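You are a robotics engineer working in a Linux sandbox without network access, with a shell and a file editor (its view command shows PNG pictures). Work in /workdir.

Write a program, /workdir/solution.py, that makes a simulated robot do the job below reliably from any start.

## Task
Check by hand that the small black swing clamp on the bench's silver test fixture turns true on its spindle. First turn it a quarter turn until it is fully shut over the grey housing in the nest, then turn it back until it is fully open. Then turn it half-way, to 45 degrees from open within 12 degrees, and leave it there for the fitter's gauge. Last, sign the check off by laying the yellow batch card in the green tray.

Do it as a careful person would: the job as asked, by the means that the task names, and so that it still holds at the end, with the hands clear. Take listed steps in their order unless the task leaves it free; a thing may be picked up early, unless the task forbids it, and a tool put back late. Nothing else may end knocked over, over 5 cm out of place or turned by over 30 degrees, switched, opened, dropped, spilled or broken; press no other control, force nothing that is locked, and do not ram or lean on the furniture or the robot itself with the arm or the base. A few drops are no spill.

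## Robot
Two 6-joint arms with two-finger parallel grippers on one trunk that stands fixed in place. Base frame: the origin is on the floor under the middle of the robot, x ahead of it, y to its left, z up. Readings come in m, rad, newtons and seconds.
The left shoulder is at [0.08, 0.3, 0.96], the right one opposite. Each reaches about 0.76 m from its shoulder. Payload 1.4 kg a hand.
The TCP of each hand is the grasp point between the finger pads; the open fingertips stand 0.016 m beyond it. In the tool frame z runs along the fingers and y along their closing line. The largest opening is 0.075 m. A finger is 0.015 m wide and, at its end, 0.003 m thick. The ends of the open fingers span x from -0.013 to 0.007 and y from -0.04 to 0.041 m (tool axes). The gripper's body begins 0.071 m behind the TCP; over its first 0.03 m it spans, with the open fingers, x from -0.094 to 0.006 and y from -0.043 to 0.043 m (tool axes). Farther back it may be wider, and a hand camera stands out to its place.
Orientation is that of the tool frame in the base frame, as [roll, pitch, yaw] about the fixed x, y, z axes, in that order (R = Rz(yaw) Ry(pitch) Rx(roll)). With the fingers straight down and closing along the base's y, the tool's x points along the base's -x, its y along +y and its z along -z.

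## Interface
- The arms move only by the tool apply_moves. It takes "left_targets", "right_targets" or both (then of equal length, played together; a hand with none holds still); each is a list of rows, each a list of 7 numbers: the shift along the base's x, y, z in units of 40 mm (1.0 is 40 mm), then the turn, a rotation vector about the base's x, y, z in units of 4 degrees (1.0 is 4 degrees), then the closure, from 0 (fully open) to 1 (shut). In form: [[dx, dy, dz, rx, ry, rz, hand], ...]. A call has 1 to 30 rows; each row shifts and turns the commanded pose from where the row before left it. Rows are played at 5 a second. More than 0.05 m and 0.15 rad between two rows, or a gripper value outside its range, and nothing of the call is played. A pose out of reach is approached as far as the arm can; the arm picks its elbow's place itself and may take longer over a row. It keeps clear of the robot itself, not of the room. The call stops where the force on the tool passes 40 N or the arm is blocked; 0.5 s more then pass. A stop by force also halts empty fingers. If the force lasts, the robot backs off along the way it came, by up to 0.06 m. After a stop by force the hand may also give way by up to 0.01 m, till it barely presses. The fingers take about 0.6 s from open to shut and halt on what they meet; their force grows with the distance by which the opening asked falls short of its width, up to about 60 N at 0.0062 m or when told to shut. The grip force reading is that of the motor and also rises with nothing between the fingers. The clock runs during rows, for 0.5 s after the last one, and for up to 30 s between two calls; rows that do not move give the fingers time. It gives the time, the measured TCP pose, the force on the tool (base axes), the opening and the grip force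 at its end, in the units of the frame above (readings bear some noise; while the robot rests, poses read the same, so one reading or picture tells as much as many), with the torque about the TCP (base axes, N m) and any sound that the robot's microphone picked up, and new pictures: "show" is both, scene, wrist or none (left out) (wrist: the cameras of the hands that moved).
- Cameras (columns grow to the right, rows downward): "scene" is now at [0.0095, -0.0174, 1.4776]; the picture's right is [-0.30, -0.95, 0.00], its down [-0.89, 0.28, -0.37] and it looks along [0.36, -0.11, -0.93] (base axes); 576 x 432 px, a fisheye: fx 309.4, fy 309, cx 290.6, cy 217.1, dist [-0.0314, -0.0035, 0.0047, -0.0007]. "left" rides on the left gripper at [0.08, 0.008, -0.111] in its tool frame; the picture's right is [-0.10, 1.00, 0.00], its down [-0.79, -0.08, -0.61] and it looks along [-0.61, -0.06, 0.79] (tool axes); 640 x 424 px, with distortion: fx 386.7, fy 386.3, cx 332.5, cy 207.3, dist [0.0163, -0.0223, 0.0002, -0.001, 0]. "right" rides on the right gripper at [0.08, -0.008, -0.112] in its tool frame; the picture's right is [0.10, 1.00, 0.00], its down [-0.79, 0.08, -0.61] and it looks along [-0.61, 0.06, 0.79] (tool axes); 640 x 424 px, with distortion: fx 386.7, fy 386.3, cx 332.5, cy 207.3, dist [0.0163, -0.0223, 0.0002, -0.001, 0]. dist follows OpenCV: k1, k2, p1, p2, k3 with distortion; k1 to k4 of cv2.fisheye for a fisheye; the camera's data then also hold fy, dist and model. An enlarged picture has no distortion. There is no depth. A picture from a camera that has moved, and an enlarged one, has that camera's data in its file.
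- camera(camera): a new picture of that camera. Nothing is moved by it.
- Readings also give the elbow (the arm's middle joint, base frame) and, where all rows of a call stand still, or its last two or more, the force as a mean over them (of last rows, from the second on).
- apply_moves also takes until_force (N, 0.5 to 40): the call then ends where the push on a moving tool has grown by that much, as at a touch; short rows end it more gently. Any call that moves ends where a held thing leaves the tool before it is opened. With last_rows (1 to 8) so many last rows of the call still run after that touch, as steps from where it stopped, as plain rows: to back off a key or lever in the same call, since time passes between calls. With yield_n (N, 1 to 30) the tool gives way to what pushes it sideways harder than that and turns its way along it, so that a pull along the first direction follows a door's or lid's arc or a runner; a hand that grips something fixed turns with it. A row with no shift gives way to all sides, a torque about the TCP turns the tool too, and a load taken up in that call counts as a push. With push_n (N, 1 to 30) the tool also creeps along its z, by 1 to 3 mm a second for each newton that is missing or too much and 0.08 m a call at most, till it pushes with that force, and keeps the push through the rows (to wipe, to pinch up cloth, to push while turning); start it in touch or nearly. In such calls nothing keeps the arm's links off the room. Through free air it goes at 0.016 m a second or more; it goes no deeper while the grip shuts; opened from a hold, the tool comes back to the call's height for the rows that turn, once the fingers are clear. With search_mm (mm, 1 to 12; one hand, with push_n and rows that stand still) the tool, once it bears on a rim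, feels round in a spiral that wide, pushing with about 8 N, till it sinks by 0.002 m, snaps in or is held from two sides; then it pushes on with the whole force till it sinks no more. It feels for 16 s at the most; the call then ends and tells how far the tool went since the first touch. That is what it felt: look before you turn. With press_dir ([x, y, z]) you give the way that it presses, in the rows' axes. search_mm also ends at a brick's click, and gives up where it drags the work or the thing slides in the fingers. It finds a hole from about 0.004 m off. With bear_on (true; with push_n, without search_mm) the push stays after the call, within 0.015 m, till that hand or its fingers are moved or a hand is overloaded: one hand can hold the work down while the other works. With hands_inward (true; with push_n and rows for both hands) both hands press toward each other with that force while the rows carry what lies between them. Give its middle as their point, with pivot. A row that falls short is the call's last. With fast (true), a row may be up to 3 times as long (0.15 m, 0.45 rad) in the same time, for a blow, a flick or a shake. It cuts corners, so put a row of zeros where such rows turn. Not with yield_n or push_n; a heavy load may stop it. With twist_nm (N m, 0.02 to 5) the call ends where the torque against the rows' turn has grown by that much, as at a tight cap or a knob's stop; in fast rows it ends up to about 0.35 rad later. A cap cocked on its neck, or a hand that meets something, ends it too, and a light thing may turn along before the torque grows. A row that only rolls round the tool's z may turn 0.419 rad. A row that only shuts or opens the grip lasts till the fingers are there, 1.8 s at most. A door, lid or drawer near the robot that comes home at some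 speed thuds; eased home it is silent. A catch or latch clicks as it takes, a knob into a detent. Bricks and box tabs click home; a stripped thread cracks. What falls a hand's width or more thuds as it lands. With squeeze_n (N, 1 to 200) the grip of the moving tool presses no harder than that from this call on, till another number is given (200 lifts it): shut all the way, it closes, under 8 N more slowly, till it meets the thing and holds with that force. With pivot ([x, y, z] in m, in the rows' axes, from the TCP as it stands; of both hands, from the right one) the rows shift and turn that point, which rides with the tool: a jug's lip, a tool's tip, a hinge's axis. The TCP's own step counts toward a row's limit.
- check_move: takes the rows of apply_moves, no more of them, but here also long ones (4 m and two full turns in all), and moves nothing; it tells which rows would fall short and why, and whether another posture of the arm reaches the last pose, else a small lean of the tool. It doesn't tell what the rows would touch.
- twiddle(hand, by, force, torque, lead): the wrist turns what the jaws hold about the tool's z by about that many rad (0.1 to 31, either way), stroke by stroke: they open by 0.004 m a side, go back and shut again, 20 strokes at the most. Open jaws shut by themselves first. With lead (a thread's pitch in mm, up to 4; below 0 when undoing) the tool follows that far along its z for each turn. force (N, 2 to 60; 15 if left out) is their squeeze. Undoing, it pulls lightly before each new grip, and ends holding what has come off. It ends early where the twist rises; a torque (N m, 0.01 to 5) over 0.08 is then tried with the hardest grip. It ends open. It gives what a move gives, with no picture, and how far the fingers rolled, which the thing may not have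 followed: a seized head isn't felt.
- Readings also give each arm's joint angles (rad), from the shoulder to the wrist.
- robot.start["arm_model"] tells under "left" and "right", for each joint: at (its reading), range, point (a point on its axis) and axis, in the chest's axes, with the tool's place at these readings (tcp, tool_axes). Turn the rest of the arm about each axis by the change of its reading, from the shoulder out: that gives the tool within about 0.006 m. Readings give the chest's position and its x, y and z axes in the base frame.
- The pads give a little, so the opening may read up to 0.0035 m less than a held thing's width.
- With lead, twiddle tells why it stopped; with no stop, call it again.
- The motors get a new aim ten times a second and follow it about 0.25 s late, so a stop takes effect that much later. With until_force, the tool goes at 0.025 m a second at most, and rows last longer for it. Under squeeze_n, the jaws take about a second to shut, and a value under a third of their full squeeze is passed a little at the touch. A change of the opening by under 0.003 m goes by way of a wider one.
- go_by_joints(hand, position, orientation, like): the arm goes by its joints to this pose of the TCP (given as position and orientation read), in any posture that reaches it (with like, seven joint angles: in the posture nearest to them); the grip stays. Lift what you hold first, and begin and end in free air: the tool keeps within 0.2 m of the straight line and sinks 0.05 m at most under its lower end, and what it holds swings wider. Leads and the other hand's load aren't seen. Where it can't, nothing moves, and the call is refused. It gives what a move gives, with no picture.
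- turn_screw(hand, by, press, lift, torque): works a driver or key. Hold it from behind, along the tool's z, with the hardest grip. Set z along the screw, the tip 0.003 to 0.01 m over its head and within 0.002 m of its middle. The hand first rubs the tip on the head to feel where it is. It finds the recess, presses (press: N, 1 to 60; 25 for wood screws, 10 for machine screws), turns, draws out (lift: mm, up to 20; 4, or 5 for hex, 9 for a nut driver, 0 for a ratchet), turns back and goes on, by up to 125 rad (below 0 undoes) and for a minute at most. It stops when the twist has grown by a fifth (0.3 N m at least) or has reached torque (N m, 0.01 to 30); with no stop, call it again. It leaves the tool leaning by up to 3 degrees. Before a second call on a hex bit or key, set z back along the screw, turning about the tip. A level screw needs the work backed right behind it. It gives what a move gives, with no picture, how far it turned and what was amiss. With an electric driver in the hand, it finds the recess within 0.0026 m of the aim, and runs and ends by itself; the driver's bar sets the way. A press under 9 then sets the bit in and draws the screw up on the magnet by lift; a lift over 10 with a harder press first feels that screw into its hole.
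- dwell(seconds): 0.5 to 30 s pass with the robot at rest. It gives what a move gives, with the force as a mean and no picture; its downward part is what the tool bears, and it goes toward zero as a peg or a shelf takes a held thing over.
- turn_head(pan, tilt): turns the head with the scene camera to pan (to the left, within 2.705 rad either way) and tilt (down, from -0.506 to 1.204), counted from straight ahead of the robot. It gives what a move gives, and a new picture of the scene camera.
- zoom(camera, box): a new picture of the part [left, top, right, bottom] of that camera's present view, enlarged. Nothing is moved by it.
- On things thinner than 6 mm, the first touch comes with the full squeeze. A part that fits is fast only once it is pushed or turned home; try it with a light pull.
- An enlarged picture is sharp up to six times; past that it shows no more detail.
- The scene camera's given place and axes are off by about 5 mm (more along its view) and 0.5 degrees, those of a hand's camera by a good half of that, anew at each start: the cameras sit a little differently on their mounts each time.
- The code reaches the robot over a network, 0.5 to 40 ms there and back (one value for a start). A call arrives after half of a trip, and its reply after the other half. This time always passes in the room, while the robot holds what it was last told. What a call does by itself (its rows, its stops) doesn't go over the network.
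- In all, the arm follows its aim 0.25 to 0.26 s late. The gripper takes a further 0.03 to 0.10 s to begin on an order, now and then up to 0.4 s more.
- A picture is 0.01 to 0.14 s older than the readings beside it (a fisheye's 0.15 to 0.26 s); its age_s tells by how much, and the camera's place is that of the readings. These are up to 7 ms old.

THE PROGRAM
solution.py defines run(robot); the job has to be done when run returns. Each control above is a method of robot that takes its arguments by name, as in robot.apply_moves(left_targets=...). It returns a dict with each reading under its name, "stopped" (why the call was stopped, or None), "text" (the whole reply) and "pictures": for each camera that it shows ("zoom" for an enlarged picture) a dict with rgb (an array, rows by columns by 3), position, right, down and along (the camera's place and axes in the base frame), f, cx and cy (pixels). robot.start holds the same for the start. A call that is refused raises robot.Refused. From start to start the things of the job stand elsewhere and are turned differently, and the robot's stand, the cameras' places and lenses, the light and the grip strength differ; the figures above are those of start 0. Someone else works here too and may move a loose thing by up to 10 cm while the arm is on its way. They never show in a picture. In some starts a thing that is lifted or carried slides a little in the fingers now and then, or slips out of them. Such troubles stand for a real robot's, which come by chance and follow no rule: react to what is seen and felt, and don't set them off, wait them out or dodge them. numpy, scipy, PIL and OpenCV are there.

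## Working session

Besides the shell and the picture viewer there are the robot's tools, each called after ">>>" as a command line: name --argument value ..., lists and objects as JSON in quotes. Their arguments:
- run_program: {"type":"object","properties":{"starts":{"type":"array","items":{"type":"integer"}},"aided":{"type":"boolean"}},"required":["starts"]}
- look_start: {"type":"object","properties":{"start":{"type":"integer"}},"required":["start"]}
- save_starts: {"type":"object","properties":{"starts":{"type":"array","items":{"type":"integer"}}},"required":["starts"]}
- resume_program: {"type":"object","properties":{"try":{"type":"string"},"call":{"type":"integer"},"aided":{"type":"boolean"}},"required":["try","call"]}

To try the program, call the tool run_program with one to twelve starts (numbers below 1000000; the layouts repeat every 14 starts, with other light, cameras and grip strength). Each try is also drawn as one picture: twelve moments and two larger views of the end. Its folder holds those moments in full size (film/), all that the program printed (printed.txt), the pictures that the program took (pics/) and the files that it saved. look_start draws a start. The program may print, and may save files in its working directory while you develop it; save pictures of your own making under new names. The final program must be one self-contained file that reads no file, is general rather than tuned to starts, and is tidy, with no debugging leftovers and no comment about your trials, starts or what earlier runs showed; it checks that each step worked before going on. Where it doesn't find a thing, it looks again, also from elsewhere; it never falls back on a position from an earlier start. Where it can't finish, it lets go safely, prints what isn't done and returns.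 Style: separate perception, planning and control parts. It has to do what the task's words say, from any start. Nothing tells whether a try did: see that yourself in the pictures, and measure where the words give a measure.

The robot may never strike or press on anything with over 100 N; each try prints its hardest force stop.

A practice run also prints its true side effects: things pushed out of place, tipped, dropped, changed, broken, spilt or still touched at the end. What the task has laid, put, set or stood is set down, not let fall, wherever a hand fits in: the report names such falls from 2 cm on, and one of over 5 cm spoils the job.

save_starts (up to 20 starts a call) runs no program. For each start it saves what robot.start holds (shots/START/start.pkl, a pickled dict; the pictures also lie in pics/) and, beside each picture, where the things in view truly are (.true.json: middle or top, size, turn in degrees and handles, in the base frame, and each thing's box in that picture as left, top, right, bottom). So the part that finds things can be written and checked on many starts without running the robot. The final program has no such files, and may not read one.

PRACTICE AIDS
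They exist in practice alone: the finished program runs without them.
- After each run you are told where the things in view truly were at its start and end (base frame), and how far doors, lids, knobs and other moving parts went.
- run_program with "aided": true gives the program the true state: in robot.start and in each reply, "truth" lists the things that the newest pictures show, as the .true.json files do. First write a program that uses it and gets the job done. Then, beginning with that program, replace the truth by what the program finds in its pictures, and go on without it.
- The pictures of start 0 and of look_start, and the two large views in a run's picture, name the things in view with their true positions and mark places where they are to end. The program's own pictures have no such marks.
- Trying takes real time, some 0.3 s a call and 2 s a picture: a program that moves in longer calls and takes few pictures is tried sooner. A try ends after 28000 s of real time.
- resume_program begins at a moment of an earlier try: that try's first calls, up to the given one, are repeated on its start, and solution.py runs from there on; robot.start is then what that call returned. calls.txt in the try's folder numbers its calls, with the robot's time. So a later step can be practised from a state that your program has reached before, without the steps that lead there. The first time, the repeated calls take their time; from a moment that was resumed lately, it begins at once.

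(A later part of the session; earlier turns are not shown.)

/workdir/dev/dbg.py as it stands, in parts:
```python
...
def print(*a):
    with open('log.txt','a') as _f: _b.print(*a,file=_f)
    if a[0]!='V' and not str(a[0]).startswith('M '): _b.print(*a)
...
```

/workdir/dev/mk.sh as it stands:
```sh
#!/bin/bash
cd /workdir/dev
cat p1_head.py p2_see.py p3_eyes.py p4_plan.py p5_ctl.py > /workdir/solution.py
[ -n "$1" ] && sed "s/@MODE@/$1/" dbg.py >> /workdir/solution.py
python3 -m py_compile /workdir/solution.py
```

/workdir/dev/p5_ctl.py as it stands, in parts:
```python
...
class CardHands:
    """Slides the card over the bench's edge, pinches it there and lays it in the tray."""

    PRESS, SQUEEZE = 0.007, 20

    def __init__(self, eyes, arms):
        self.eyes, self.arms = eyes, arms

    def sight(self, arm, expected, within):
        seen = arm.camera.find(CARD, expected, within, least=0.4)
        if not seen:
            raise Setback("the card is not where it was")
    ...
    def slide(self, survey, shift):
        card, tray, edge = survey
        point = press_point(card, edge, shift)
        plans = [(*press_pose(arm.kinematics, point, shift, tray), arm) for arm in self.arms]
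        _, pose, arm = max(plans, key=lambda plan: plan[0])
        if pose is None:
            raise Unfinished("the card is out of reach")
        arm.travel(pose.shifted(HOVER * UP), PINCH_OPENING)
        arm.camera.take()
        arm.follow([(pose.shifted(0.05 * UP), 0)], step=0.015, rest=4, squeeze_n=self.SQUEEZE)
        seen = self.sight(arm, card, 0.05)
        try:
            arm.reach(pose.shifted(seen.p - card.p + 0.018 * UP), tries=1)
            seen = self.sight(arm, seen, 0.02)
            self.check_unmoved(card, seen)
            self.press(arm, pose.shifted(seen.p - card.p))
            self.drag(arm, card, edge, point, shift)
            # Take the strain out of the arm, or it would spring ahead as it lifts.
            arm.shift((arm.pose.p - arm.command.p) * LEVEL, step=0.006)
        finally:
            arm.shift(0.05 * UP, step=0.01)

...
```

```bash
cd /workdir/runs; sed -n '/^M 213 r slide/,/^M 235/p' 027_start16/log.txt | cut -c1-170; sed -n '/^M 295 r slide/,/^M 313/p' 027_start16/log.txt | cut -c1-170
```

```text
M 213 r slide [0.562, -0.023, 0.924] yaw34 e [-1, -1, -5] F [3, 3, -1] Tz -0.04 w 0.0171 el0.86     card [0.534, -0.011, 0.88] -122.0 0
V find [(0.538 -0.008 0.887 h60.6 t3.2) [6.2, -6.3, -4.7] 0.673] q [0.8, 0.96] cpu0.3
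M 214 r reach<slide [0.556, -0.013, 0.916] yaw35 e [-1, -1, -7] F [11, 5, 1] Tz 0.01 w 0.0009 el0.92     card [0.534, -0.011, 0.88] -122.0 0
V find [(0.537 -0.006 0.887 h60.8 t3.2) [6.2, -6.3, -4.7] 0.673] q [0.92, 0.8] cpu0.3
V card_near (0.543 -0.017 0.866 h58.6 t0.0) q [0.97] cpu0.1
M 216 r reach<press [0.556, -0.013, 0.905] yaw34 e [-1, -2, -8] F [6, 2, 0] Tz 0.08 w 0.0009 el0.97     card [0.534, -0.011, 0.88] -122.0 0
M 217 r press<slide [0.557, -0.011, 0.904] yaw34 e [1, -1, -5] F [7, 3, 2] Tz 0.05 w 0.0009 el0.98     card [0.535, -0.011, 0.88] -122.0 0
M 218 r press<slide [0.559, -0.01, 0.904] yaw34 e [2, 0, -1] F [9, 4, 3] Tz 0.03 w 0.0009 el0.99     card [0.536, -0.01, 0.88] -122.0 0
V card_near (0.546 -0.015 0.866 h58.5 t0.0) q [0.92] cpu0.1
M 220 r drag<slide [0.52, -0.01, 0.904] yaw34 e [4, 0, -1] F [7, 3, 1] Tz 0.05 w 0.0009 el1.28     card [0.524, -0.01, 0.88] -122.0 0
V card_near (0.534 -0.016 0.866 h58.6 t0.0) q [0.72] cpu0.1
M 222 r drag<slide [0.48, -0.01, 0.903] yaw34 e [3, 0, -2] F [4, 2, 1] Tz 0.04 w 0.0009 el1.49     card [0.513, -0.011, 0.88] -122.0 0
V card_near (0.522 -0.016 0.866 h58.5 t0.0) q [0.67] cpu0.1
M 224 r drag<slide [0.441, -0.009, 0.903] yaw34 e [5, 2, -2] F [5, 2, 0] Tz 0.07 w 0.0009 el1.68     card [0.506, -0.011, 0.88] -122.0 0
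V card_near None q [0.33] cpu0.2
M 227 r drag<slide [0.398, -0.01, 0.902] yaw34 e [2, 1, -3] F [5, 2, 0] Tz 0.07 w 0.0009 el1.83     card [0.506, -0.011, 0.88] -122.0 0
V card_near None q [0.18] cpu0.1
M 229 r drag<slide [0.357, -0.012, 0.902] yaw34 e [0, -1, -3] F [2, 2, 0] Tz 0.04 w 0.0009 el1.97     card [0.506, -0.011, 0.88] -122.0 0
V card_near None q [0.08] cpu0.2
M 231 r drag<slide [0.333, -0.01, 0.903] yaw34 e [1, 0, -2] F [3, 2, 0] Tz 0.05 w 0.0009 el2.03     card [0.506, -0.011, 0.88] -122.0 0
V card_near None q [0.09] cpu0.2
M 232 r slide [0.333, -0.01, 0.903] yaw34 e [0, 0, -2] F [2, 1, -1] Tz 0.06 w 0.0009 el2.03     card [0.506, -0.011, 0.88] -122.0 0
M 234 r slide [0.333, -0.011, 0.949] yaw34 e [0, -1, -6] F [1, 0, -2] Tz 0.04 w 0.0009 el1.90     card [0.506, -0.011, 0.88] -122.0 0
M 235 r rest [0.333, -0.01, 0.997] yaw34 e [0, 0, -7] F [0, 0, -2] Tz -0.01 w 0.0009 el1.72     card [0.506, -0.011, 0.88] -122.0 0
M 295 r slide [0.486, -0.02, 0.933] yaw37 e [1, 1, 2] F [8, 5, 2] Tz 0.05 w 0.0109 el0.78     card [0.453, -0.012, 0.88] -122.0 0
V find [(0.455 -0.004 0.883 h59.9 t3.6) [6.2, -6.3, -4.7] 0.673] q [0.96, 0.75] cpu0.3
M 297 r reach<slide [0.478, -0.009, 0.908] yaw38 e [1, -1, -6] F [6, 4, 0] Tz 0.04 w 0.0008 el0.87     card [0.453, -0.012, 0.88] -122.0 0
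V find [(0.454 -0.005 0.883 h59.7 t3.7) [6.2, -6.3, -4.7] 0.673] q [0.88, 0.88] cpu0.3
V card_near (0.462 -0.018 0.866 h58.2 t0.0) q [0.93] cpu0.1
M 298 r reach<press [0.476, -0.007, 0.903] yaw37 e [1, 0, -6] F [6, 5, 2] Tz 0.07 w 0.0008 el0.93     card [0.453, -0.012, 0.88] -122.0 0
M 299 r press<slide [0.477, -0.008, 0.902] yaw37 e [1, 0, -4] F [10, 7, 3] Tz -0.05 w 0.0008 el0.96     card [0.453, -0.012, 0.88] -122.0 0
M 300 r press<slide [0.477, -0.008, 0.901] yaw37 e [1, 0, 0] F [6, 4, 2] Tz -0.02 w 0.0008 el0.98     card [0.453, -0.012, 0.88] -122.0 0
M 301 r press<slide [0.476, -0.008, 0.901] yaw37 e [1, 0, 4] F [6, 4, 5] Tz 0.01 w 0.0008 el0.99     card [0.453, -0.012, 0.88] -122.0 0
V card_near (0.462 -0.018 0.866 h58.3 t0.0) q [0.86] cpu0.1
M 303 r drag<slide [0.444, -0.006, 0.901] yaw36 e [8, 2, 3] F [8, 4, 2] Tz 0.05 w 0.0008 el1.26     card [0.436, -0.013, 0.88] -122.0 0
V card_near (0.444 -0.018 0.866 h58.8 t0.0) q [0.79] cpu0.2
M 306 r drag<slide [0.404, -0.006, 0.9] yaw36 e [8, 2, 3] F [4, 3, 2] Tz 0.04 w 0.0008 el1.46     card [0.416, -0.014, 0.88] -122.0 0
V card_near (0.425 -0.020 0.866 h58.6 t0.0) q [0.65] cpu0.1
M 308 r drag<slide [0.364, -0.004, 0.9] yaw36 e [8, 3, 3] F [5, 4, 2] Tz 0.06 w 0.0008 el1.61     card [0.396, -0.015, 0.88] -122.0 0
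V card_near (0.405 -0.020 0.866 h58.4 t0.0) q [0.66] cpu0.2
M 310 r drag<slide [0.331, -0.002, 0.9] yaw36 e [8, 3, 3] F [6, 6, 2] Tz 0.03 w 0.0008 el1.73     card [0.383, -0.015, 0.88] -122.0 0
V card_near (0.391 -0.021 0.866 h58.1 t0.0) q [0.43] cpu0.1
M 311 r slide [0.332, -0.002, 0.899] yaw36 e [1, 0, 2] F [-3, -4, 0] Tz -0.02 w 0.0008 el1.71     card [0.383, -0.015, 0.88] -122.0 0
M 313 r slide [0.33, -0.002, 0.941] yaw35 e [0, -1, -6] F [0, 0, -3] Tz -0.02 w 0.0008 el1.56     card [0.383, -0.015, 0.88] -122.0 0
```

```bash
cd /workdir/runs; cat > ../dev/t21.py <<'E'
import re,glob,numpy as np,ast
rows=[]
for f in sorted(glob.glob('/workdir/runs/0[23]*_start*/log.txt')):
    cur=[];free=None
    for l in open(f):
        m=re.match(r'M (\d+) (\w) (\S+) (\[.*?\]) yaw(\S+) e (\[.*?\]) F (\[.*?\]).* el(\S+).*card (\[.*?\])',l)
        if not m: continue
        p,e,F,c=(np.array(ast.literal_eval(m[i])) for i in(4,6,7,9))
        if m[3]=='reach<press': free=e[2]
        if m[3].startswith('press'): cur=[(p,e,F,c,float(m[8]))]
        elif m[3].startswith('drag') and cur: cur.append((p,e,F,c,float(m[8])))
        elif len(cur)>1:
            k=min(len(cur)-1,2)
            d=np.linalg.norm((cur[k][0]-cur[0][0])[:2]); dc=np.linalg.norm((cur[k][3]-cur[0][3])[:2])
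            if d>.03: rows.append((round(dc/d,2),f.split('/')[3],m[2],'x%.2f'%cur[0][0][0],'el',cur[0][4],'free',int(free),'e',[int(a[1][2]) for a in cur[:k+1]],'Fz',[int(a[2][2]) for a in cur[:k+1]]))
            cur=[]
for r in sorted(rows): print(*r)
E
python3 ../dev/t21.py
```

```text
0.29 027_start16 r x0.56 el 0.99 free -8 e [-1, -1, -2] Fz [3, 1, 1]
0.43 027_start16 r x0.53 el 1.01 free -7 e [2, 2, 2] Fz [4, 1, 2]
0.49 027_start16 l x0.39 el 1.21 free -6 e [0, 1, 1] Fz [4, 2, 2]
0.51 027_start16 r x0.48 el 0.99 free -6 e [4, 3, 3] Fz [5, 2, 2]
0.53 026_start25 l x0.51 el 1.19 free -4 e [3, 3, 3] Fz [4, 0, 1]
0.65 022_start25 l x0.48 el 1.21 free 3 e [11, 11, 11] Fz [3, 2, 3]
0.69 026_start25 l x0.40 el 1.32 free -1 e [7, 7, 7] Fz [5, 3, 2]
0.74 022_start30 l x0.54 el 1.03 free 10 e [17, 18, 18] Fz [6, 2, 3]
0.74 026_start21 l x0.45 el 1.42 free 6 e [13, 15, 15] Fz [6, 4, 5]
0.76 022_start21 l x0.54 el 1.14 free 6 e [13, 14, 14] Fz [7, 4, 3]
0.76 022_start28 l x0.45 el 0.97 free 5 e [10, 11, 11] Fz [5, 4, 4]
0.77 022_start24 l x0.48 el 1.01 free 6 e [16, 17, 17] Fz [5, 4, 4]
0.77 026_start26 l x0.41 el 1.47 free -1 e [8, 8, 8] Fz [6, 3, 2]
0.77 027_start49 l x0.58 el 1.04 free -3 e [5, 6, 5] Fz [7, 4, 3]
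0.77 027_start68 l x0.51 el 1.24 free 11 e [18, 18, 17] Fz [3, 3, 2]
0.78 026_start21 l x0.58 el 1.08 free 9 e [35, 37, 37] Fz [10, 6, 5]
0.78 027_start25 l x0.51 el 1.22 free 0 e [11, 11, 11] Fz [6, 3, 2]
0.8 022_start22 l x0.43 el 1.43 free 4 e [11, 10, 10] Fz [5, 3, 3]
0.8 026_start29 l x0.45 el 1.56 free 2 e [10, 9, 9] Fz [6, 4, 4]
0.81 022_start31 r x0.51 el 1.09 free 8 e [16, 16, 16] Fz [9, 4, 5]
0.83 022_start20 l x0.46 el 1.41 free 4 e [14, 14, 14] Fz [7, 4, 5]
0.83 022_start26 l x0.45 el 1.38 free -1 e [12, 12, 12] Fz [7, 4, 4]
0.83 026_start20 l x0.46 el 1.38 free 0 e [10, 10, 11] Fz [5, 4, 4]
0.83 026_start28 r x0.46 el 1.07 free 7 e [13, 14, 14] Fz [6, 3, 5]
0.84 022_start27 l x0.45 el 1.55 free 5 e [14, 15, 15] Fz [5, 6, 5]
0.84 026_start22 l x0.46 el 1.32 free 6 e [16, 15, 15] Fz [8, 5, 5]
0.85 022_start22 l x0.45 el 1.33 free 6 e [15, 14, 14] Fz [6, 4, 5]
0.85 022_start23 l x0.51 el 1.16 free 5 e [12, 13, 13] Fz [4, 4, 5]
0.85 026_start21 l x0.45 el 1.43 free 7 e [16, 18, 18] Fz [8, 6, 6]
0.85 027_start21 l x0.54 el 1.16 free 4 e [11, 12, 12] Fz [7, 4, 4]
0.86 027_start41 l x0.47 el 1.45 free 6 e [14, 15, 15] Fz [9, 5, 5]
0.87 027_start60 l x0.56 el 1.18 free 7 e [15, 14, 14] Fz [6, 3, 2]
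```

```bash
cd /workdir/dev; sed -i 's/PRESS, SQUEEZE = 0.007, 20/PRESS, SQUEEZE = 0.015, 20/' p5_ctl.py; sed -i 's/arm.shift(0.05 \* UP, step=0.01)/arm.shift(0.06 * UP, step=0.01)/' p5_ctl.py; ./mk.sh all
```

```text
(no output)
```

>>> run_program --starts '[38,16,32,33,34,35,36,37,39,40]' --aided true

```text
start 38: the program ran to its end; ended at 302 s after 165 calls; force stops 0; side effects: none; picture: runs/029_start38/film.png
truly, at the start (base frame, m): test fixture clamp middle [0.738, 0.237, 1.064], turned to 0.0 degrees (shut 90.0, open 0.0); batch card middle [0.478, 0.003, 0.88], turned -6.0 degrees; green pass tray middle [0.436, -0.34, 0.902], turned 58.0 degrees; terminal block middle [0.65, 0.303, 0.893], turned -87.0 degrees; terminal block middle [0.645, 0.213, 0.893], turned -114.0 degrees; switch housing middle [0.648, 0.55, 0.892], turned -87.0 degrees
truly, at the end (base frame, m): test fixture clamp middle [0.749, 0.241, 1.06], turned to 45.3 degrees (shut 90.0, open 0.0); batch card middle [0.482, -0.31, 0.884], turned -29.0 degrees; green pass tray middle [0.436, -0.34, 0.902], turned 58.0 degrees; switch housing middle [0.648, 0.55, 0.892], turned -87.0 degrees
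truly, parts that move: test fixture clamp turns from 90 (shut) to 0 (open) degrees: 0 at the start, 0 to 90 on the way, 45.3 at the end; test fixture clamp spindle slides from 0 (shut) to 8 (open) mm: 0 at the start, 0 to 8 on the way, 4 at the end; press ram slides from -1 (shut) to 52 (open) mm: -0 at the start, -0 to -0 on the way, -0 at the end; test fixture tilting table turns from 0 (shut) to 65 (open) degrees: 0 at the start, 0 to 0 on the way, 0 at the end; test fixture clamp pad slides from 0 (shut) to 3 (open) mm: -0 at the start, -0 to 1.2 on the way, -0 at the end; press lever turns from 0 (shut) to 70 (open) degrees: -0 at the start, -0 to -0 on the way, -0 at the end; air valve turns from 0 (shut) to 90 (open) degrees: 90 at the start, 90 to 90 on the way, 90 at the end; main switch turns from 0 (shut) to 90 (open) degrees: 90 at the start, 90 to 90 on the way, 90 at the end
The clamp stands at 90 degrees from open.
The clamp stands at -0 degrees from open.
The clamp stands at 45 degrees from open.
The card lies in the tray.
Done.

start 16: the program ran to its end; ended at 394 s after 219 calls; force stops 0; side effects: none; picture: runs/029_start16/film.png
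truly, at the start (base frame, m): test fixture clamp middle [0.738, 0.187, 1.064], turned to 0.0 degrees (shut 90.0, open 0.0); batch card middle [0.534, -0.011, 0.88], turned -122.0 degrees; green pass tray middle [0.447, -0.331, 0.902], turned -22.0 degrees; terminal block middle [0.65, 0.276, 0.893], turned -87.0 degrees; terminal block middle [0.645, 0.186, 0.893], turned -114.0 degrees; switch housing middle [0.648, 0.5, 0.892], turned -87.0 degrees
truly, at the end (base frame, m): test fixture clamp middle [0.749, 0.192, 1.06], turned to 47.1 degrees (shut 90.0, open 0.0); batch card middle [0.436, -0.23, 0.884], turned -99.0 degrees; green pass tray middle [0.452, -0.237, 0.902], turned -24.0 degrees; switch housing middle [0.648, 0.5, 0.892], turned -87.0 degrees
truly, parts that move: test fixture clamp turns from 90 (shut) to 0 (open) degrees: 0 at the start, 0 to 90 on the way, 47.1 at the end; press ram slides from -1 (shut) to 52 (open) mm: -0 at the start, -0 to -0 on the way, -0 at the end; test fixture clamp spindle slides from 0 (shut) to 8 (open) mm: 0 at the start, 0 to 8 on the way, 4.2 at the end; test fixture tilting table turns from 0 (shut) to 65 (open) degrees: 0 at the start, 0 to 0 on the way, 0 at the end; press lever turns from 0 (shut) to 70 (open) degrees: -0 at the start, -0 to -0 on the way, -0 at the end; test fixture clamp pad slides from 0 (shut) to 3 (open) mm: -0 at the start, -0 to 1.2 on the way, -0 at the end; air valve turns from 0 (shut) to 90 (open) degrees: 90 at the start, 90 to 90 on the way, 90 at the end; main switch turns from 0 (shut) to 90 (open) degrees: 90 at the start, 90 to 90 on the way, 90 at the end
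The clamp stands at 90 degrees from open.
The clamp stands at -0 degrees from open.
The clamp stands at 47 degrees from open.
Trying again: the card is not where it was
Trying again: the card is not where it was
The card lies in the tray.
Done.

start 32: the program ran to its end; ended at 343 s after 197 calls; force stops 0; side effects: none; picture: runs/029_start32/film.png
truly, at the start (base frame, m): test fixture clamp middle [0.738, 0.287, 1.064], turned to 0.0 degrees (shut 90.0, open 0.0); batch card middle [0.533, 0.107, 0.88], turned -44.0 degrees; green pass tray middle [0.461, -0.198, 0.902], turned -179.0 degrees; top drawer middle [0.552, -0.405, 0.676], slid to 0.0 (shut 0.0, open 0.42); terminal block middle [0.645, 0.284, 0.893], turned -114.0 degrees; terminal block middle [0.65, 0.374, 0.893], turned -87.0 degrees; terminal block middle [0.67, 0.008, 0.905], turned -90.0 degrees; switch housing middle [0.682, -0.158, 0.896], turned -87.0 degrees; terminal block middle [0.669, -0.137, 0.905], turned -87.0 degrees
truly, at the end (base frame, m): test fixture clamp middle [0.749, 0.291, 1.06], turned to 45.0 degrees (shut 90.0, open 0.0); batch card middle [0.436, -0.201, 0.884], turned -90.0 degrees; green pass tray middle [0.458, -0.196, 0.902], turned -180.0 degrees; switch housing middle [0.648, 0.6, 0.892], turned -87.0 degrees
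truly, parts that move: test fixture clamp turns from 90 (shut) to 0 (open) degrees: 0 at the start, 0 to 90 on the way, 45 at the end; top drawer slides from 0 (shut) to 420 (open) mm: 0 at the start, 0 to 0 on the way, 0 at the end; test fixture clamp spindle slides from 0 (shut) to 8 (open) mm: 0 at the start, 0 to 8 on the way, 4 at the end; test fixture clamp pad slides from 0 (shut) to 3 (open) mm: -0 at the start, -0 to 1.2 on the way, -0 at the end; test fixture tilting table turns from 0 (shut) to 65 (open) degrees: 0 at the start, 0 to 0 on the way, 0 at the end; press ram slides from -1 (shut) to 52 (open) mm: -0 at the start, -0 to -0 on the way, -0 at the end; press lever turns from 0 (shut) to 70 (open) degrees: -0 at the start, -0 to -0 on the way, -0 at the end; air valve turns from 0 (shut) to 90 (open) degrees: 90 at the start, 90 to 90 on the way, 90 at the end
The clamp stands at 90 degrees from open.
The clamp stands at 0 degrees from open.
The clamp stands at 45 degrees from open.
The card lies in the tray.
Done.

start 33: the program ran to its end; ended at 304 s after 164 calls; force stops 0; side effects: none; picture: runs/029_start33/film.png
truly, at the start (base frame, m): test fixture clamp middle [0.738, 0.187, 1.064], turned to 0.0 degrees (shut 90.0, open 0.0); batch card middle [0.452, 0.101, 0.88], turned -144.0 degrees; green pass tray middle [0.473, -0.199, 0.902], turned -98.0 degrees; terminal block middle [0.65, 0.315, 0.893], turned -87.0 degrees; terminal block middle [0.645, 0.225, 0.893], turned -114.0 degrees; top drawer middle [0.552, -0.505, 0.676], slid to 0.0 (shut 0.0, open 0.42); switch housing middle [0.648, 0.5, 0.892], turned -87.0 degrees; terminal block middle [0.669, -0.196, 0.905], turned -87.0 degrees; switch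 housing middle [0.682, -0.217, 0.896], turned -87.0 degrees
truly, at the end (base frame, m): test fixture clamp middle [0.749, 0.191, 1.06], turned to 45.6 degrees (shut 90.0, open 0.0); batch card middle [0.487, -0.197, 0.884], turned 137.0 degrees; green pass tray middle [0.473, -0.199, 0.902], turned -98.0 degrees
truly, parts that move: test fixture clamp turns from 90 (shut) to 0 (open) degrees: 0 at the start, 0 to 90 on the way, 45.6 at the end; top drawer slides from 0 (shut) to 420 (open) mm: 0 at the start, 0 to 0 on the way, 0 at the end; press ram slides from -1 (shut) to 52 (open) mm: -0 at the start, -0 to -0 on the way, -0 at the end; test fixture clamp spindle slides from 0 (shut) to 8 (open) mm: 0 at the start, 0 to 8 on the way, 4.1 at the end; press lever turns from 0 (shut) to 70 (open) degrees: -0 at the start, -0 to -0 on the way, -0 at the end; test fixture tilting table turns from 0 (shut) to 65 (open) degrees: 0 at the start, 0 to 0 on the way, 0 at the end; test fixture clamp pad slides from 0 (shut) to 3 (open) mm: -0 at the start, -0 to 1.2 on the way, -0 at the end; air valve turns from 0 (shut) to 90 (open) degrees: 90 at the start, 90 to 90 on the way, 90 at the end
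The clamp stands at 90 degrees from open.
The clamp stands at -0 degrees from open.
The clamp stands at 46 degrees from open.
The card lies in the tray.
Done.

start 34: the program ran to its end; ended at 352 s after 204 calls; force stops 0; side effects: none; picture: runs/029_start34/film.png
truly, at the start (base frame, m): test fixture clamp middle [0.738, 0.287, 1.064], turned to 0.0 degrees (shut 90.0, open 0.0); batch card middle [0.442, 0.133, 0.88], turned -103.0 degrees; green pass tray middle [0.426, -0.14, 0.902], turned -66.0 degrees; terminal block middle [0.614, 0.36, 0.893], turned -114.0 degrees; top drawer middle [0.552, -0.405, 0.676], slid to 0.0 (shut 0.0, open 0.42); terminal block middle [0.639, 0.084, 0.905], turned -90.0 degrees; terminal block middle [0.619, 0.45, 0.893], turned -87.0 degrees; switch housing middle [0.651, 0.062, 0.896], turned -90.0 degrees
truly, at the end (base frame, m): test fixture clamp middle [0.748, 0.291, 1.06], turned to 43.8 degrees (shut 90.0, open 0.0); batch card middle [0.444, -0.152, 0.884], turned -142.0 degrees; green pass tray middle [0.424, -0.138, 0.902], turned -66.0 degrees; terminal block middle [0.619, 0.45, 0.893], turned -87.0 degrees; terminal block middle [0.614, 0.36, 0.893], turned -114.0 degrees
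truly, parts that move: test fixture clamp turns from 90 (shut) to 0 (open) degrees: 0 at the start, 0 to 90 on the way, 43.8 at the end; top drawer slides from 0 (shut) to 420 (open) mm: 0 at the start, 0 to 0 on the way, 0 at the end; test fixture clamp spindle slides from 0 (shut) to 8 (open) mm: 0 at the start, 0 to 8 on the way, 3.9 at the end; test fixture clamp pad slides from 0 (shut) to 3 (open) mm: -0 at the start, -0 to 1.2 on the way, -0 at the end; test fixture tilting table turns from 0 (shut) to 65 (open) degrees: 0 at the start, 0 to 0 on the way, 0 at the end; press ram slides from -1 (shut) to 52 (open) mm: -0 at the start, -0 to -0 on the way, -0 at the end; press lever turns from 0 (shut) to 70 (open) degrees: -0 at the start, -0 to -0 on the way, -0 at the end; air valve turns from 0 (shut) to 90 (open) degrees: 90 at the start, 90 to 90 on the way, 90 at the end
The clamp stands at 90 degrees from open.
The clamp stands at 0 degrees from open.
The clamp stands at 44 degrees from open.
Trying again: the card is not where it was
The card lies in the tray.
Done.

start 35: the program ran to its end; ended at 312 s after 170 calls; force stops 0; side effects: none; picture: runs/029_start35/film.png
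truly, at the start (base frame, m): test fixture clamp middle [0.738, 0.287, 1.064], turned to 0.0 degrees (shut 90.0, open 0.0); batch card middle [0.531, 0.128, 0.88], turned 179.0 degrees; green pass tray middle [0.435, -0.174, 0.902], turned -77.0 degrees; top drawer middle [0.552, -0.405, 0.676], slid to 0.0 (shut 0.0, open 0.42); terminal block middle [0.645, 0.334, 0.893], turned -114.0 degrees; terminal block middle [0.65, 0.424, 0.893], turned -87.0 degrees; terminal block middle [0.67, 0.058, 0.905], turned -90.0 degrees; switch housing middle [0.682, 0.036, 0.896], turned -90.0 degrees
truly, at the end (base frame, m): test fixture clamp middle [0.749, 0.292, 1.06], turned to 46.7 degrees (shut 90.0, open 0.0); batch card middle [0.467, -0.181, 0.884], turned 110.0 degrees; green pass tray middle [0.434, -0.173, 0.902], turned -77.0 degrees; terminal block middle [0.65, 0.424, 0.893], turned -87.0 degrees; switch housing middle [0.648, 0.6, 0.892], turned -87.0 degrees
truly, parts that move: test fixture clamp turns from 90 (shut) to 0 (open) degrees: 0 at the start, 0 to 90 on the way, 46.7 at the end; top drawer slides from 0 (shut) to 420 (open) mm: 0 at the start, 0 to 0 on the way, 0 at the end; test fixture clamp spindle slides from 0 (shut) to 8 (open) mm: 0 at the start, 0 to 8 on the way, 4.1 at the end; test fixture clamp pad slides from 0 (shut) to 3 (open) mm: -0 at the start, -0 to 1.2 on the way, -0 at the end; test fixture tilting table turns from 0 (shut) to 65 (open) degrees: 0 at the start, 0 to 0 on the way, 0 at the end; press ram slides from -1 (shut) to 52 (open) mm: -0 at the start, -0 to -0 on the way, -0 at the end; press lever turns from 0 (shut) to 70 (open) degrees: -0 at the start, -0 to -0 on the way, -0 at the end; air valve turns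 from 0 (shut) to 90 (open) degrees: 90 at the start, 90 to 90 on the way, 90 at the end
The clamp stands at 90 degrees from open.
The clamp stands at -0 degrees from open.
The clamp stands at 46 degrees from open.
The card lies in the tray.
Done.

start 36: the program ran to its end; ended at 302 s after 164 calls; force stops 0; side effects: none; picture: runs/029_start36/film.png
truly, at the start (base frame, m): test fixture clamp middle [0.738, 0.187, 1.064], turned to 0.0 degrees (shut 90.0, open 0.0); batch card middle [0.435, 0.082, 0.88], turned 138.0 degrees; green pass tray middle [0.437, -0.167, 0.902], turned 111.0 degrees; terminal block middle [0.645, 0.233, 0.893], turned -114.0 degrees; top drawer middle [0.552, -0.505, 0.676], slid to 0.0 (shut 0.0, open 0.42); terminal block middle [0.65, 0.323, 0.893], turned -87.0 degrees; terminal block middle [0.669, -0.188, 0.905], turned -87.0 degrees; switch housing middle [0.682, -0.209, 0.896], turned -87.0 degrees; switch housing middle [0.648, 0.5, 0.892], turned -87.0 degrees
truly, at the end (base frame, m): test fixture clamp middle [0.748, 0.191, 1.06], turned to 44.0 degrees (shut 90.0, open 0.0); batch card middle [0.452, -0.19, 0.884], turned 88.0 degrees; green pass tray middle [0.437, -0.167, 0.902], turned 111.0 degrees
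truly, parts that move: test fixture clamp turns from 90 (shut) to 0 (open) degrees: 0 at the start, 0 to 90 on the way, 44 at the end; top drawer slides from 0 (shut) to 420 (open) mm: 0 at the start, 0 to 0 on the way, 0 at the end; press ram slides from -1 (shut) to 52 (open) mm: -0 at the start, -0 to -0 on the way, -0 at the end; test fixture clamp spindle slides from 0 (shut) to 8 (open) mm: 0 at the start, 0 to 8 on the way, 3.9 at the end; press lever turns from 0 (shut) to 70 (open) degrees: -0 at the start, -0 to -0 on the way, -0 at the end; test fixture tilting table turns from 0 (shut) to 65 (open) degrees: 0 at the start, 0 to 0 on the way, 0 at the end; test fixture clamp pad slides from 0 (shut) to 3 (open) mm: -0 at the start, -0 to 1.2 on the way, -0 at the end; air valve turns from 0 (shut) to 90 (open) degrees: 90 at the start, 90 to 90 on the way, 90 at the end
The clamp stands at 90 degrees from open.
The clamp stands at -0 degrees from open.
The clamp stands at 44 degrees from open.
The card lies in the tray.
Done.

start 37: the program ran to its end; ended at 322 s after 173 calls; force stops 0; side effects: none; picture: runs/029_start37/film.png
truly, at the start (base frame, m): test fixture clamp middle [0.738, 0.187, 1.064], turned to 0.0 degrees (shut 90.0, open 0.0); batch card middle [0.52, 0.125, 0.88], turned 152.0 degrees; green pass tray middle [0.418, -0.158, 0.902], turned 81.0 degrees; terminal block middle [0.589, 0.26, 0.893], turned -114.0 degrees; terminal block middle [0.594, 0.35, 0.893], turned -87.0 degrees; top drawer middle [0.552, -0.505, 0.676], slid to 0.0 (shut 0.0, open 0.42); switch housing middle [0.626, -0.182, 0.896], turned -87.0 degrees; terminal block middle [0.613, -0.161, 0.905], turned -87.0 degrees;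 terminal block middle [0.614, -0.016, 0.905], turned -90.0 degrees; switch housing middle [0.648, 0.5, 0.892], turned -87.0 degrees; switch housing middle [0.626, -0.038, 0.896], turned -90.0 degrees
truly, at the end (base frame, m): test fixture clamp middle [0.749, 0.192, 1.06], turned to 46.1 degrees (shut 90.0, open 0.0); batch card middle [0.417, -0.175, 0.884], turned 86.0 degrees; green pass tray middle [0.418, -0.158, 0.902], turned 81.0 degrees; terminal block middle [0.594, 0.35, 0.893], turned -87.0 degrees; switch housing middle [0.648, 0.5, 0.892], turned -87.0 degrees; terminal block middle [0.589, 0.26, 0.893], turned -114.0 degrees
truly, parts that move: test fixture clamp turns from 90 (shut) to 0 (open) degrees: 0 at the start, 0 to 90 on the way, 46.1 at the end; top drawer slides from 0 (shut) to 420 (open) mm: 0 at the start, 0 to 0 on the way, 0 at the end; press ram slides from -1 (shut) to 52 (open) mm: -0 at the start, -0 to -0 on the way, -0 at the end; test fixture clamp spindle slides from 0 (shut) to 8 (open) mm: 0 at the start, 0 to 8 on the way, 4.1 at the end; test fixture tilting table turns from 0 (shut) to 65 (open) degrees: 0 at the start, 0 to 0 on the way, 0 at the end; test fixture clamp pad slides from 0 (shut) to 3 (open) mm: -0 at the start, -0 to 1.2 on the way, -0 at the end; press lever turns from 0 (shut) to 70 (open) degrees: -0 at the start, -0 to -0 on the way, -0 at the end; air valve turns from 0 (shut) to 90 (open) degrees: 90 at the start, 90 to 90 on the way, 90 at the end
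The clamp stands at 90 degrees from open.
The clamp stands at 0 degrees from open.
The clamp stands at 46 degrees from open.
Trying again: the card is not where it was
The card lies in the tray.
Done.

start 39: the program ran to its end; ended at 336 s after 186 calls; force stops 0; side effects: none; picture: runs/029_start39/film.png
truly, at the start (base frame, m): test fixture clamp middle [0.738, 0.187, 1.064], turned to 0.0 degrees (shut 90.0, open 0.0); batch card middle [0.479, 0.008, 0.88], turned 134.0 degrees; green pass tray middle [0.451, -0.319, 0.902], turned 110.0 degrees; terminal block middle [0.65, 0.308, 0.893], turned -87.0 degrees; terminal block middle [0.645, 0.218, 0.893], turned -114.0 degrees; switch housing middle [0.648, 0.5, 0.892], turned -87.0 degrees
truly, at the end (base frame, m): test fixture clamp middle [0.749, 0.192, 1.06], turned to 48.0 degrees (shut 90.0, open 0.0); batch card middle [0.485, -0.341, 0.884], turned 103.0 degrees; green pass tray middle [0.451, -0.319, 0.902], turned 109.0 degrees; switch housing middle [0.648, 0.5, 0.892], turned -87.0 degrees
truly, parts that move: test fixture clamp turns from 90 (shut) to 0 (open) degrees: 0 at the start, 0 to 90 on the way, 48 at the end; press ram slides from -1 (shut) to 52 (open) mm: -0 at the start, -0 to -0 on the way, -0 at the end; test fixture clamp spindle slides from 0 (shut) to 8 (open) mm: 0 at the start, 0 to 8 on the way, 4.3 at the end; press lever turns from 0 (shut) to 70 (open) degrees: -0 at the start, -0 to -0 on the way, -0 at the end; test fixture tilting table turns from 0 (shut) to 65 (open) degrees: 0 at the start, 0 to 0 on the way, 0 at the end; test fixture clamp pad slides from 0 (shut) to 3 (open) mm: -0 at the start, -0 to 1.2 on the way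, -0 at the end; air valve turns from 0 (shut) to 90 (open) degrees: 90 at the start, 90 to 90 on the way, 90 at the end; main switch turns from 0 (shut) to 90 (open) degrees: 90 at the start, 90 to 90 on the way, 90 at the end
The clamp stands at 90 degrees from open.
The clamp stands at -0 degrees from open.
The clamp stands at 48 degrees from open.
The card lies in the tray.
Done.

start 40: the program ran to its end; ended at 301 s after 162 calls; force stops 0; side effects: none; picture: runs/029_start40/film.png
truly, at the start (base frame, m): test fixture clamp middle [0.738, 0.137, 1.064], turned to 0.0 degrees (shut 90.0, open 0.0); batch card middle [0.4, 0.052, 0.88], turned 59.0 degrees; green pass tray middle [0.394, -0.25, 0.902], turned -89.0 degrees; terminal block middle [0.583, 0.3, 0.893], turned -87.0 degrees; terminal block middle [0.578, 0.21, 0.893], turned -114.0 degrees; switch housing middle [0.648, 0.45, 0.892], turned -87.0 degrees
truly, at the end (base frame, m): test fixture clamp middle [0.748, 0.141, 1.06], turned to 43.5 degrees (shut 90.0, open 0.0); batch card middle [0.408, -0.283, 0.884], turned 83.0 degrees; green pass tray middle [0.394, -0.25, 0.902], turned -89.0 degrees; terminal block middle [0.583, 0.3, 0.893], turned -87.0 degrees
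truly, parts that move: test fixture clamp turns from 90 (shut) to 0 (open) degrees: 0 at the start, 0 to 90 on the way, 43.5 at the end; press ram slides from -1 (shut) to 52 (open) mm: -0 at the start, -0 to -0 on the way, -0 at the end; press lever turns from 0 (shut) to 70 (open) degrees: -0 at the start, -0 to -0 on the way, -0 at the end; test fixture clamp spindle slides from 0 (shut) to 8 (open) mm: 0 at the start, 0 to 8 on the way, 3.9 at the end; test fixture tilting table turns from 0 (shut) to 65 (open) degrees: 0 at the start, 0 to 0 on the way, 0 at the end; test fixture clamp pad slides from 0 (shut) to 3 (open) mm: -0 at the start, -0 to 1.2 on the way, -0 at the end; air valve turns from 0 (shut) to 90 (open) degrees: 90 at the start, 90 to 90 on the way, 90 at the end; main switch turns from 0 (shut) to 90 (open) degrees: 90 at the start, 90 to 90 on the way, 90 at the end
The clamp stands at 90 degrees from open.
The clamp stands at -0 degrees from open.
The clamp stands at 44 degrees from open.
The card lies in the tray.
Done.
```

```bash
cd /workdir/runs; sed -n '/clamp stands at 47/,$p' 029_start16/log.txt | grep -v "^M.*\(travel\|reach\|rest\|press\|drag\)\|card_near\|V tray (\|plan_lay" | cut -c1-190; for s in 34 37; do grep -B4 -A6 "Trying" 029_start$s/log.txt | grep -v "V tray"| cut -c1-170; done
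```

```text
The clamp stands at 47 degrees from open.
V survey [(0.544 -0.017 0.866 h58.6 t0.0) (0.457 -0.336 0.869 h158.6 t0.2) (0.328 -0.017 0.866 h0.0 t0.0)] q [0.97, 0.98, 0.98] cpu0.7
V plan_pick [inf None] q [] cpu1.2
V plan_pick [0.152 [[-0.188, 0.0, 0.0]]] q [] cpu0.9
M 217 r slide [0.561, -0.024, 0.924] yaw34 e [-1, -2, -5] F [-2, 0, 0] Tz -0.05 w 0.0169 el0.87     card [0.534, -0.011, 0.88] -122.0 0
V find [(0.529 -0.026 0.891 h60.7 t9.8) [6.2, -6.2, -4.6] 0.667] q [0.78, 0.82, 0.81, 0.43] cpu0.8
V find [None [6.2, -6.2, -4.6] 0.667] q [0.96, 0.96, 0.96, 0.96] cpu0.5
M 221 r slide [0.547, -0.03, 0.992] yaw34 e [-2, -1, 5] F [-7, -4, -4] Tz 0.01 w 0.0009 el0.74     card [0.534, -0.011, 0.88] -122.0 0
Trying again: the card is not where it was
V survey [(0.544 -0.017 0.866 h58.6 t0.0) (0.457 -0.336 0.869 h158.5 t0.2) (0.328 -0.017 0.866 h0.0 t0.0)] q [0.99, 0.99, 0.99] cpu0.7
V plan_pick [inf None] q [] cpu1.2
V plan_pick [0.152 [[-0.188, 0.0, 0.0]]] q [] cpu0.9
M 243 r slide [0.562, -0.022, 0.921] yaw34 e [0, 0, -8] F [0, -1, -1] Tz 0.02 w 0.0204 el0.86     card [0.534, -0.011, 0.88] -122.0 0
V find [(0.528 -0.026 0.891 h60.8 t10.0) [6.2, -6.2, -4.6] 0.667] q [0.83, 0.83, 0.81, 0.45] cpu0.6
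V find [None [6.2, -6.2, -4.6] 0.667] q [1.0, 0.99, 1.0, 1.0] cpu0.6
M 248 r slide [0.547, -0.03, 0.993] yaw34 e [0, 0, 3] F [-4, -4, -1] Tz -0.02 w 0.0 el0.77     card [0.534, -0.011, 0.88] -122.0 0
Trying again: the card is not where it was
V survey [(0.544 -0.017 0.866 h58.6 t0.0) (0.457 -0.335 0.869 h158.4 t0.2) (0.328 -0.017 0.866 h0.0 t0.0)] q [0.97, 0.99, 0.98] cpu0.7
V plan_pick [inf None] q [] cpu1.1
V plan_pick [0.152 [[-0.188, 0.0, 0.0]]] q [] cpu0.9
M 269 r slide [0.563, -0.023, 0.924] yaw34 e [0, -1, -5] F [4, 2, 0] Tz 0.01 w 0.0196 el0.85     card [0.534, -0.011, 0.88] -122.0 0
V find [(0.532 -0.022 0.890 h60.6 t8.5) [6.2, -6.2, -4.6] 0.667] q [0.8, 0.44, 0.46, 0.43] cpu0.9
V find [(0.537 -0.007 0.888 h60.8 t3.3) [6.2, -6.2, -4.6] 0.667] q [0.97, 0.97, 0.97, 0.97] cpu0.5
M 294 r slide [0.346, 0.004, 0.9] yaw34 e [9, 6, 20] F [-4, -2, 5] Tz -0.06 w 0.0 el2.05     card [0.359, -0.003, 0.88] -120.0 0
M 297 r slide [0.337, -0.002, 0.934] yaw33 e [0, 0, -7] F [0, -1, -2] Tz -0.04 w 0.0 el1.90     card [0.356, -0.005, 0.88] -120.0 0
V survey [(0.363 -0.011 0.870 h60.5 t0.0) (0.457 -0.335 0.869 h158.4 t0.2) (0.326 -0.011 0.870 h0.0 t0.0)] q [0.98, 0.98, 0.99] cpu0.8
V plan_pick [inf None] q [] cpu1.2
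V plan_pick [-0.025 [[-0.011, 0.0, 0.0]]] q [] cpu0.8
M 316 l slide [0.363, -0.009, 0.932] yaw-47 e [-1, -1, -4] F [3, -2, 0] Tz 0.05 w 0.0228 el1.25     card [0.356, -0.005, 0.88] -120.0 0
V find [(0.356 -0.015 0.883 h59.3 t2.1) [-2.2, -0.5, 0.3] 0.678] q [0.98, 0.98, 0.57, 0.59] cpu1.2
V find [(0.354 -0.016 0.884 h59.1 t2.3) [-2.2, -0.5, 0.3] 0.678] q [0.97, 0.97, 0.97, 0.61] cpu0.6
M 330 l slide [0.344, -0.016, 0.901] yaw-41 e [2, 1, 13] F [-2, 4, 3] Tz 0.02 w 0.0 el1.49     card [0.347, -0.008, 0.88] -120.0 0
M 332 l slide [0.342, -0.018, 0.95] yaw-43 e [0, 0, 2] F [-3, 4, -1] Tz -0.01 w 0.0 el1.30     card [0.346, -0.008, 0.88] -120.0 0
V survey [(0.351 -0.014 0.873 h60.3 t0.0) (0.457 -0.336 0.869 h158.7 t0.2) (0.325 -0.014 0.873 h0.0 t0.0)] q [0.94, 0.91, 0.92] cpu0.7
V plan_pick [inf None] q [] cpu1.1
V plan_pick [-0.086 []] q [] cpu0.8
M 352 r pinch<transfer [0.267, -0.035, 0.943] yaw-4 e [1, 2, 3] F [-1, 0, 2] Tz 0.01 w 0.0503 el2.08     card [0.346, -0.008, 0.88] -120.0 0
V find [(0.337 -0.002 0.868 h60.8 t3.6) [6.2, -6.2, -4.6] 0.667] q [0.89, 0.89, 0.89, 0.89] cpu0.5
V hand_near (0.263 -0.037 0.877 h-94.2 t64.6) q [0.32] cpu0.1
V miss [-3.  2. -0.]
V hand_near (0.284 -0.034 0.878 h-94.0 t65.7) q [0.37] cpu0.1
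V miss [-4.  1.  0.]
M 363 r set_jaws<pinch [0.297, -0.029, 0.895] yaw-5 e [5, 1, 20] F [0, 0, 1] Tz 0.01 w 0.0 el2.17     card [0.349, -0.008, 0.893] -119.0 14
M 365 r transfer [0.307, -0.03, 0.937] yaw-4 e [0, -1, -4] F [0, 0, -3] Tz -0.04 w 0.0 el2.10     card [0.355, -0.008, 0.924] -116.0 22
M 369 r transfer [0.361, -0.031, 1.008] yaw-4 e [-2, -1, 2] F [-2, -3, -1] Tz -0.03 w 0.0 el1.94     card [0.406, -0.008, 0.992] -117.0 23
V sees_held_card True q [] cpu0.0
V held_card (0.405 -0.013 0.994 h62.4 t24.1) q [0.88, 0.85] cpu0.3
M 374 r go_over<carry [0.379, -0.246, 1.02] yaw2 e [3, 2, 4] F [2, 3, 1] Tz -0.05 w 0.0 el2.45     card [0.419, -0.22, 0.987] -110.0 35
V sees_held_card True q [] cpu0.0
V held_card None q [0.4] cpu0.1
V sees_held_card True q [] cpu0.0
V tray_has_moved False q [] cpu0.0
M 382 r lay<transfer [0.4, -0.246, 0.911] yaw2 e [7, 3, 11] F [-4, -1, 3] Tz 0.08 w 0.0334 el2.36     card [0.438, -0.229, 0.884] -99.0 0
M 385 r lay<transfer [0.364, -0.251, 0.93] yaw2 e [-1, -1, -4] F [0, -1, -2] Tz 0.09 w 0.0334 el2.37     card [0.436, -0.23, 0.884] -99.0 0
M 387 r lay<transfer [0.339, -0.25, 0.972] yaw2 e [0, 0, -4] F [-1, 0, -3] Tz 0.04 w 0.0334 el2.29     card [0.436, -0.23, 0.884] -99.0 0
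V survey [(0.435 -0.230 0.888 h81.8 t0.2) (0.461 -0.241 0.869 h156.3 t0.2) None] q [1.0, 1.0, 1.0] cpu0.6
The card lies in the tray.
Done.
V plan_pick [inf None] q [] cpu0.0
M 209 l travel<slide [0.452, 0.139, 0.995] yaw-27 e [-2, 2, 4] F [1, 1, 1] Tz -0.03 w 0.0502 el1.06     card [0.442, 0.133, 0.88] -103.0 0
M 212 l slide [0.453, 0.138, 0.947] yaw-27 e [-2, 1, -3] F [6, -3, 1] Tz 0.05 w 0.0 el1.26     card [0.517, 0.138, 0.88] -102.0 0
V find [None [5.3, 1.6, -3.1] 0.645] q [0.18, 0.18, 0.2, 0.2] cpu0.7
Trying again: the card is not where it was
M 214 l rest [0.453, 0.139, 1.009] yaw-26 e [-2, 1, 5] F [-6, 2, -2] Tz -0.01 w 0.0 el0.98     card [0.517, 0.138, 0.88] -102.0 0
M 219 l travel<rest [0.235, 0.509, 1.049] yaw49 e [1, 2, 0] F [2, 2, 2] Tz 0.0 w 0.0 el1.57     card [0.517, 0.138, 0.88] -102.0 0
V survey [(0.511 0.141 0.885 h78.4 t0.0) (0.421 -0.134 0.884 h114.2 t0.1) (0.314 0.138 0.885 h0.8 t0.0)] q [0.83, 0.83, 0.83] cpu0.8
V plan_lay [[[0.41, -0.142, 0.945] -50.234 0.021] [0.003, 0.043] 73.617] q [] cpu0.9
V plan_pick [0.150 [[-0.181, -0.002, 0.0]]] q [] cpu0.9
V plan_pick [inf None] q [] cpu0.0
M 218 l travel<slide [0.548, 0.13, 0.982] yaw-21 e [-2, -1, -5] F [-7, 2, -1] Tz 0.02 w 0.0499 el0.66     card [0.52, 0.125, 0.88] 152.0 0
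M 221 l slide [0.548, 0.13, 0.933] yaw-22 e [-1, -1, -14] F [-9, 3, -3] Tz 0.04 w 0.0 el0.93     card [0.457, 0.124, 0.88] 153.0 0
V find [None [-0.5, 1.2, -1.9] 0.678] q [0.49, 0.15, 0.16, 0.8] cpu0.7
Trying again: the card is not where it was
M 223 l rest [0.532, 0.136, 0.984] yaw-22 e [2, -2, -20] F [-3, 1, -3] Tz -0.02 w 0.0 el0.79     card [0.457, 0.124, 0.88] 153.0 0
M 228 l travel<rest [0.236, 0.506, 1.038] yaw51 e [2, -1, -11] F [2, 3, 2] Tz -0.01 w 0.0 el1.64     card [0.457, 0.124, 0.88] 153.0 0
V survey [(0.452 0.127 0.883 h152.8 t0.0) (0.413 -0.153 0.883 h81.2 t0.2) (0.316 0.125 0.883 h0.8 t0.0)] q [0.99, 0.99, 0.99] cpu0.7
V plan_lay [[[0.406, -0.089, 0.951] -68.080 0.024] [-0.018, 0.062] 148.027] q [] cpu0.9
V plan_pick [0.054 [[-0.1, -0.001, 0.0]]] q [] cpu0.9
```

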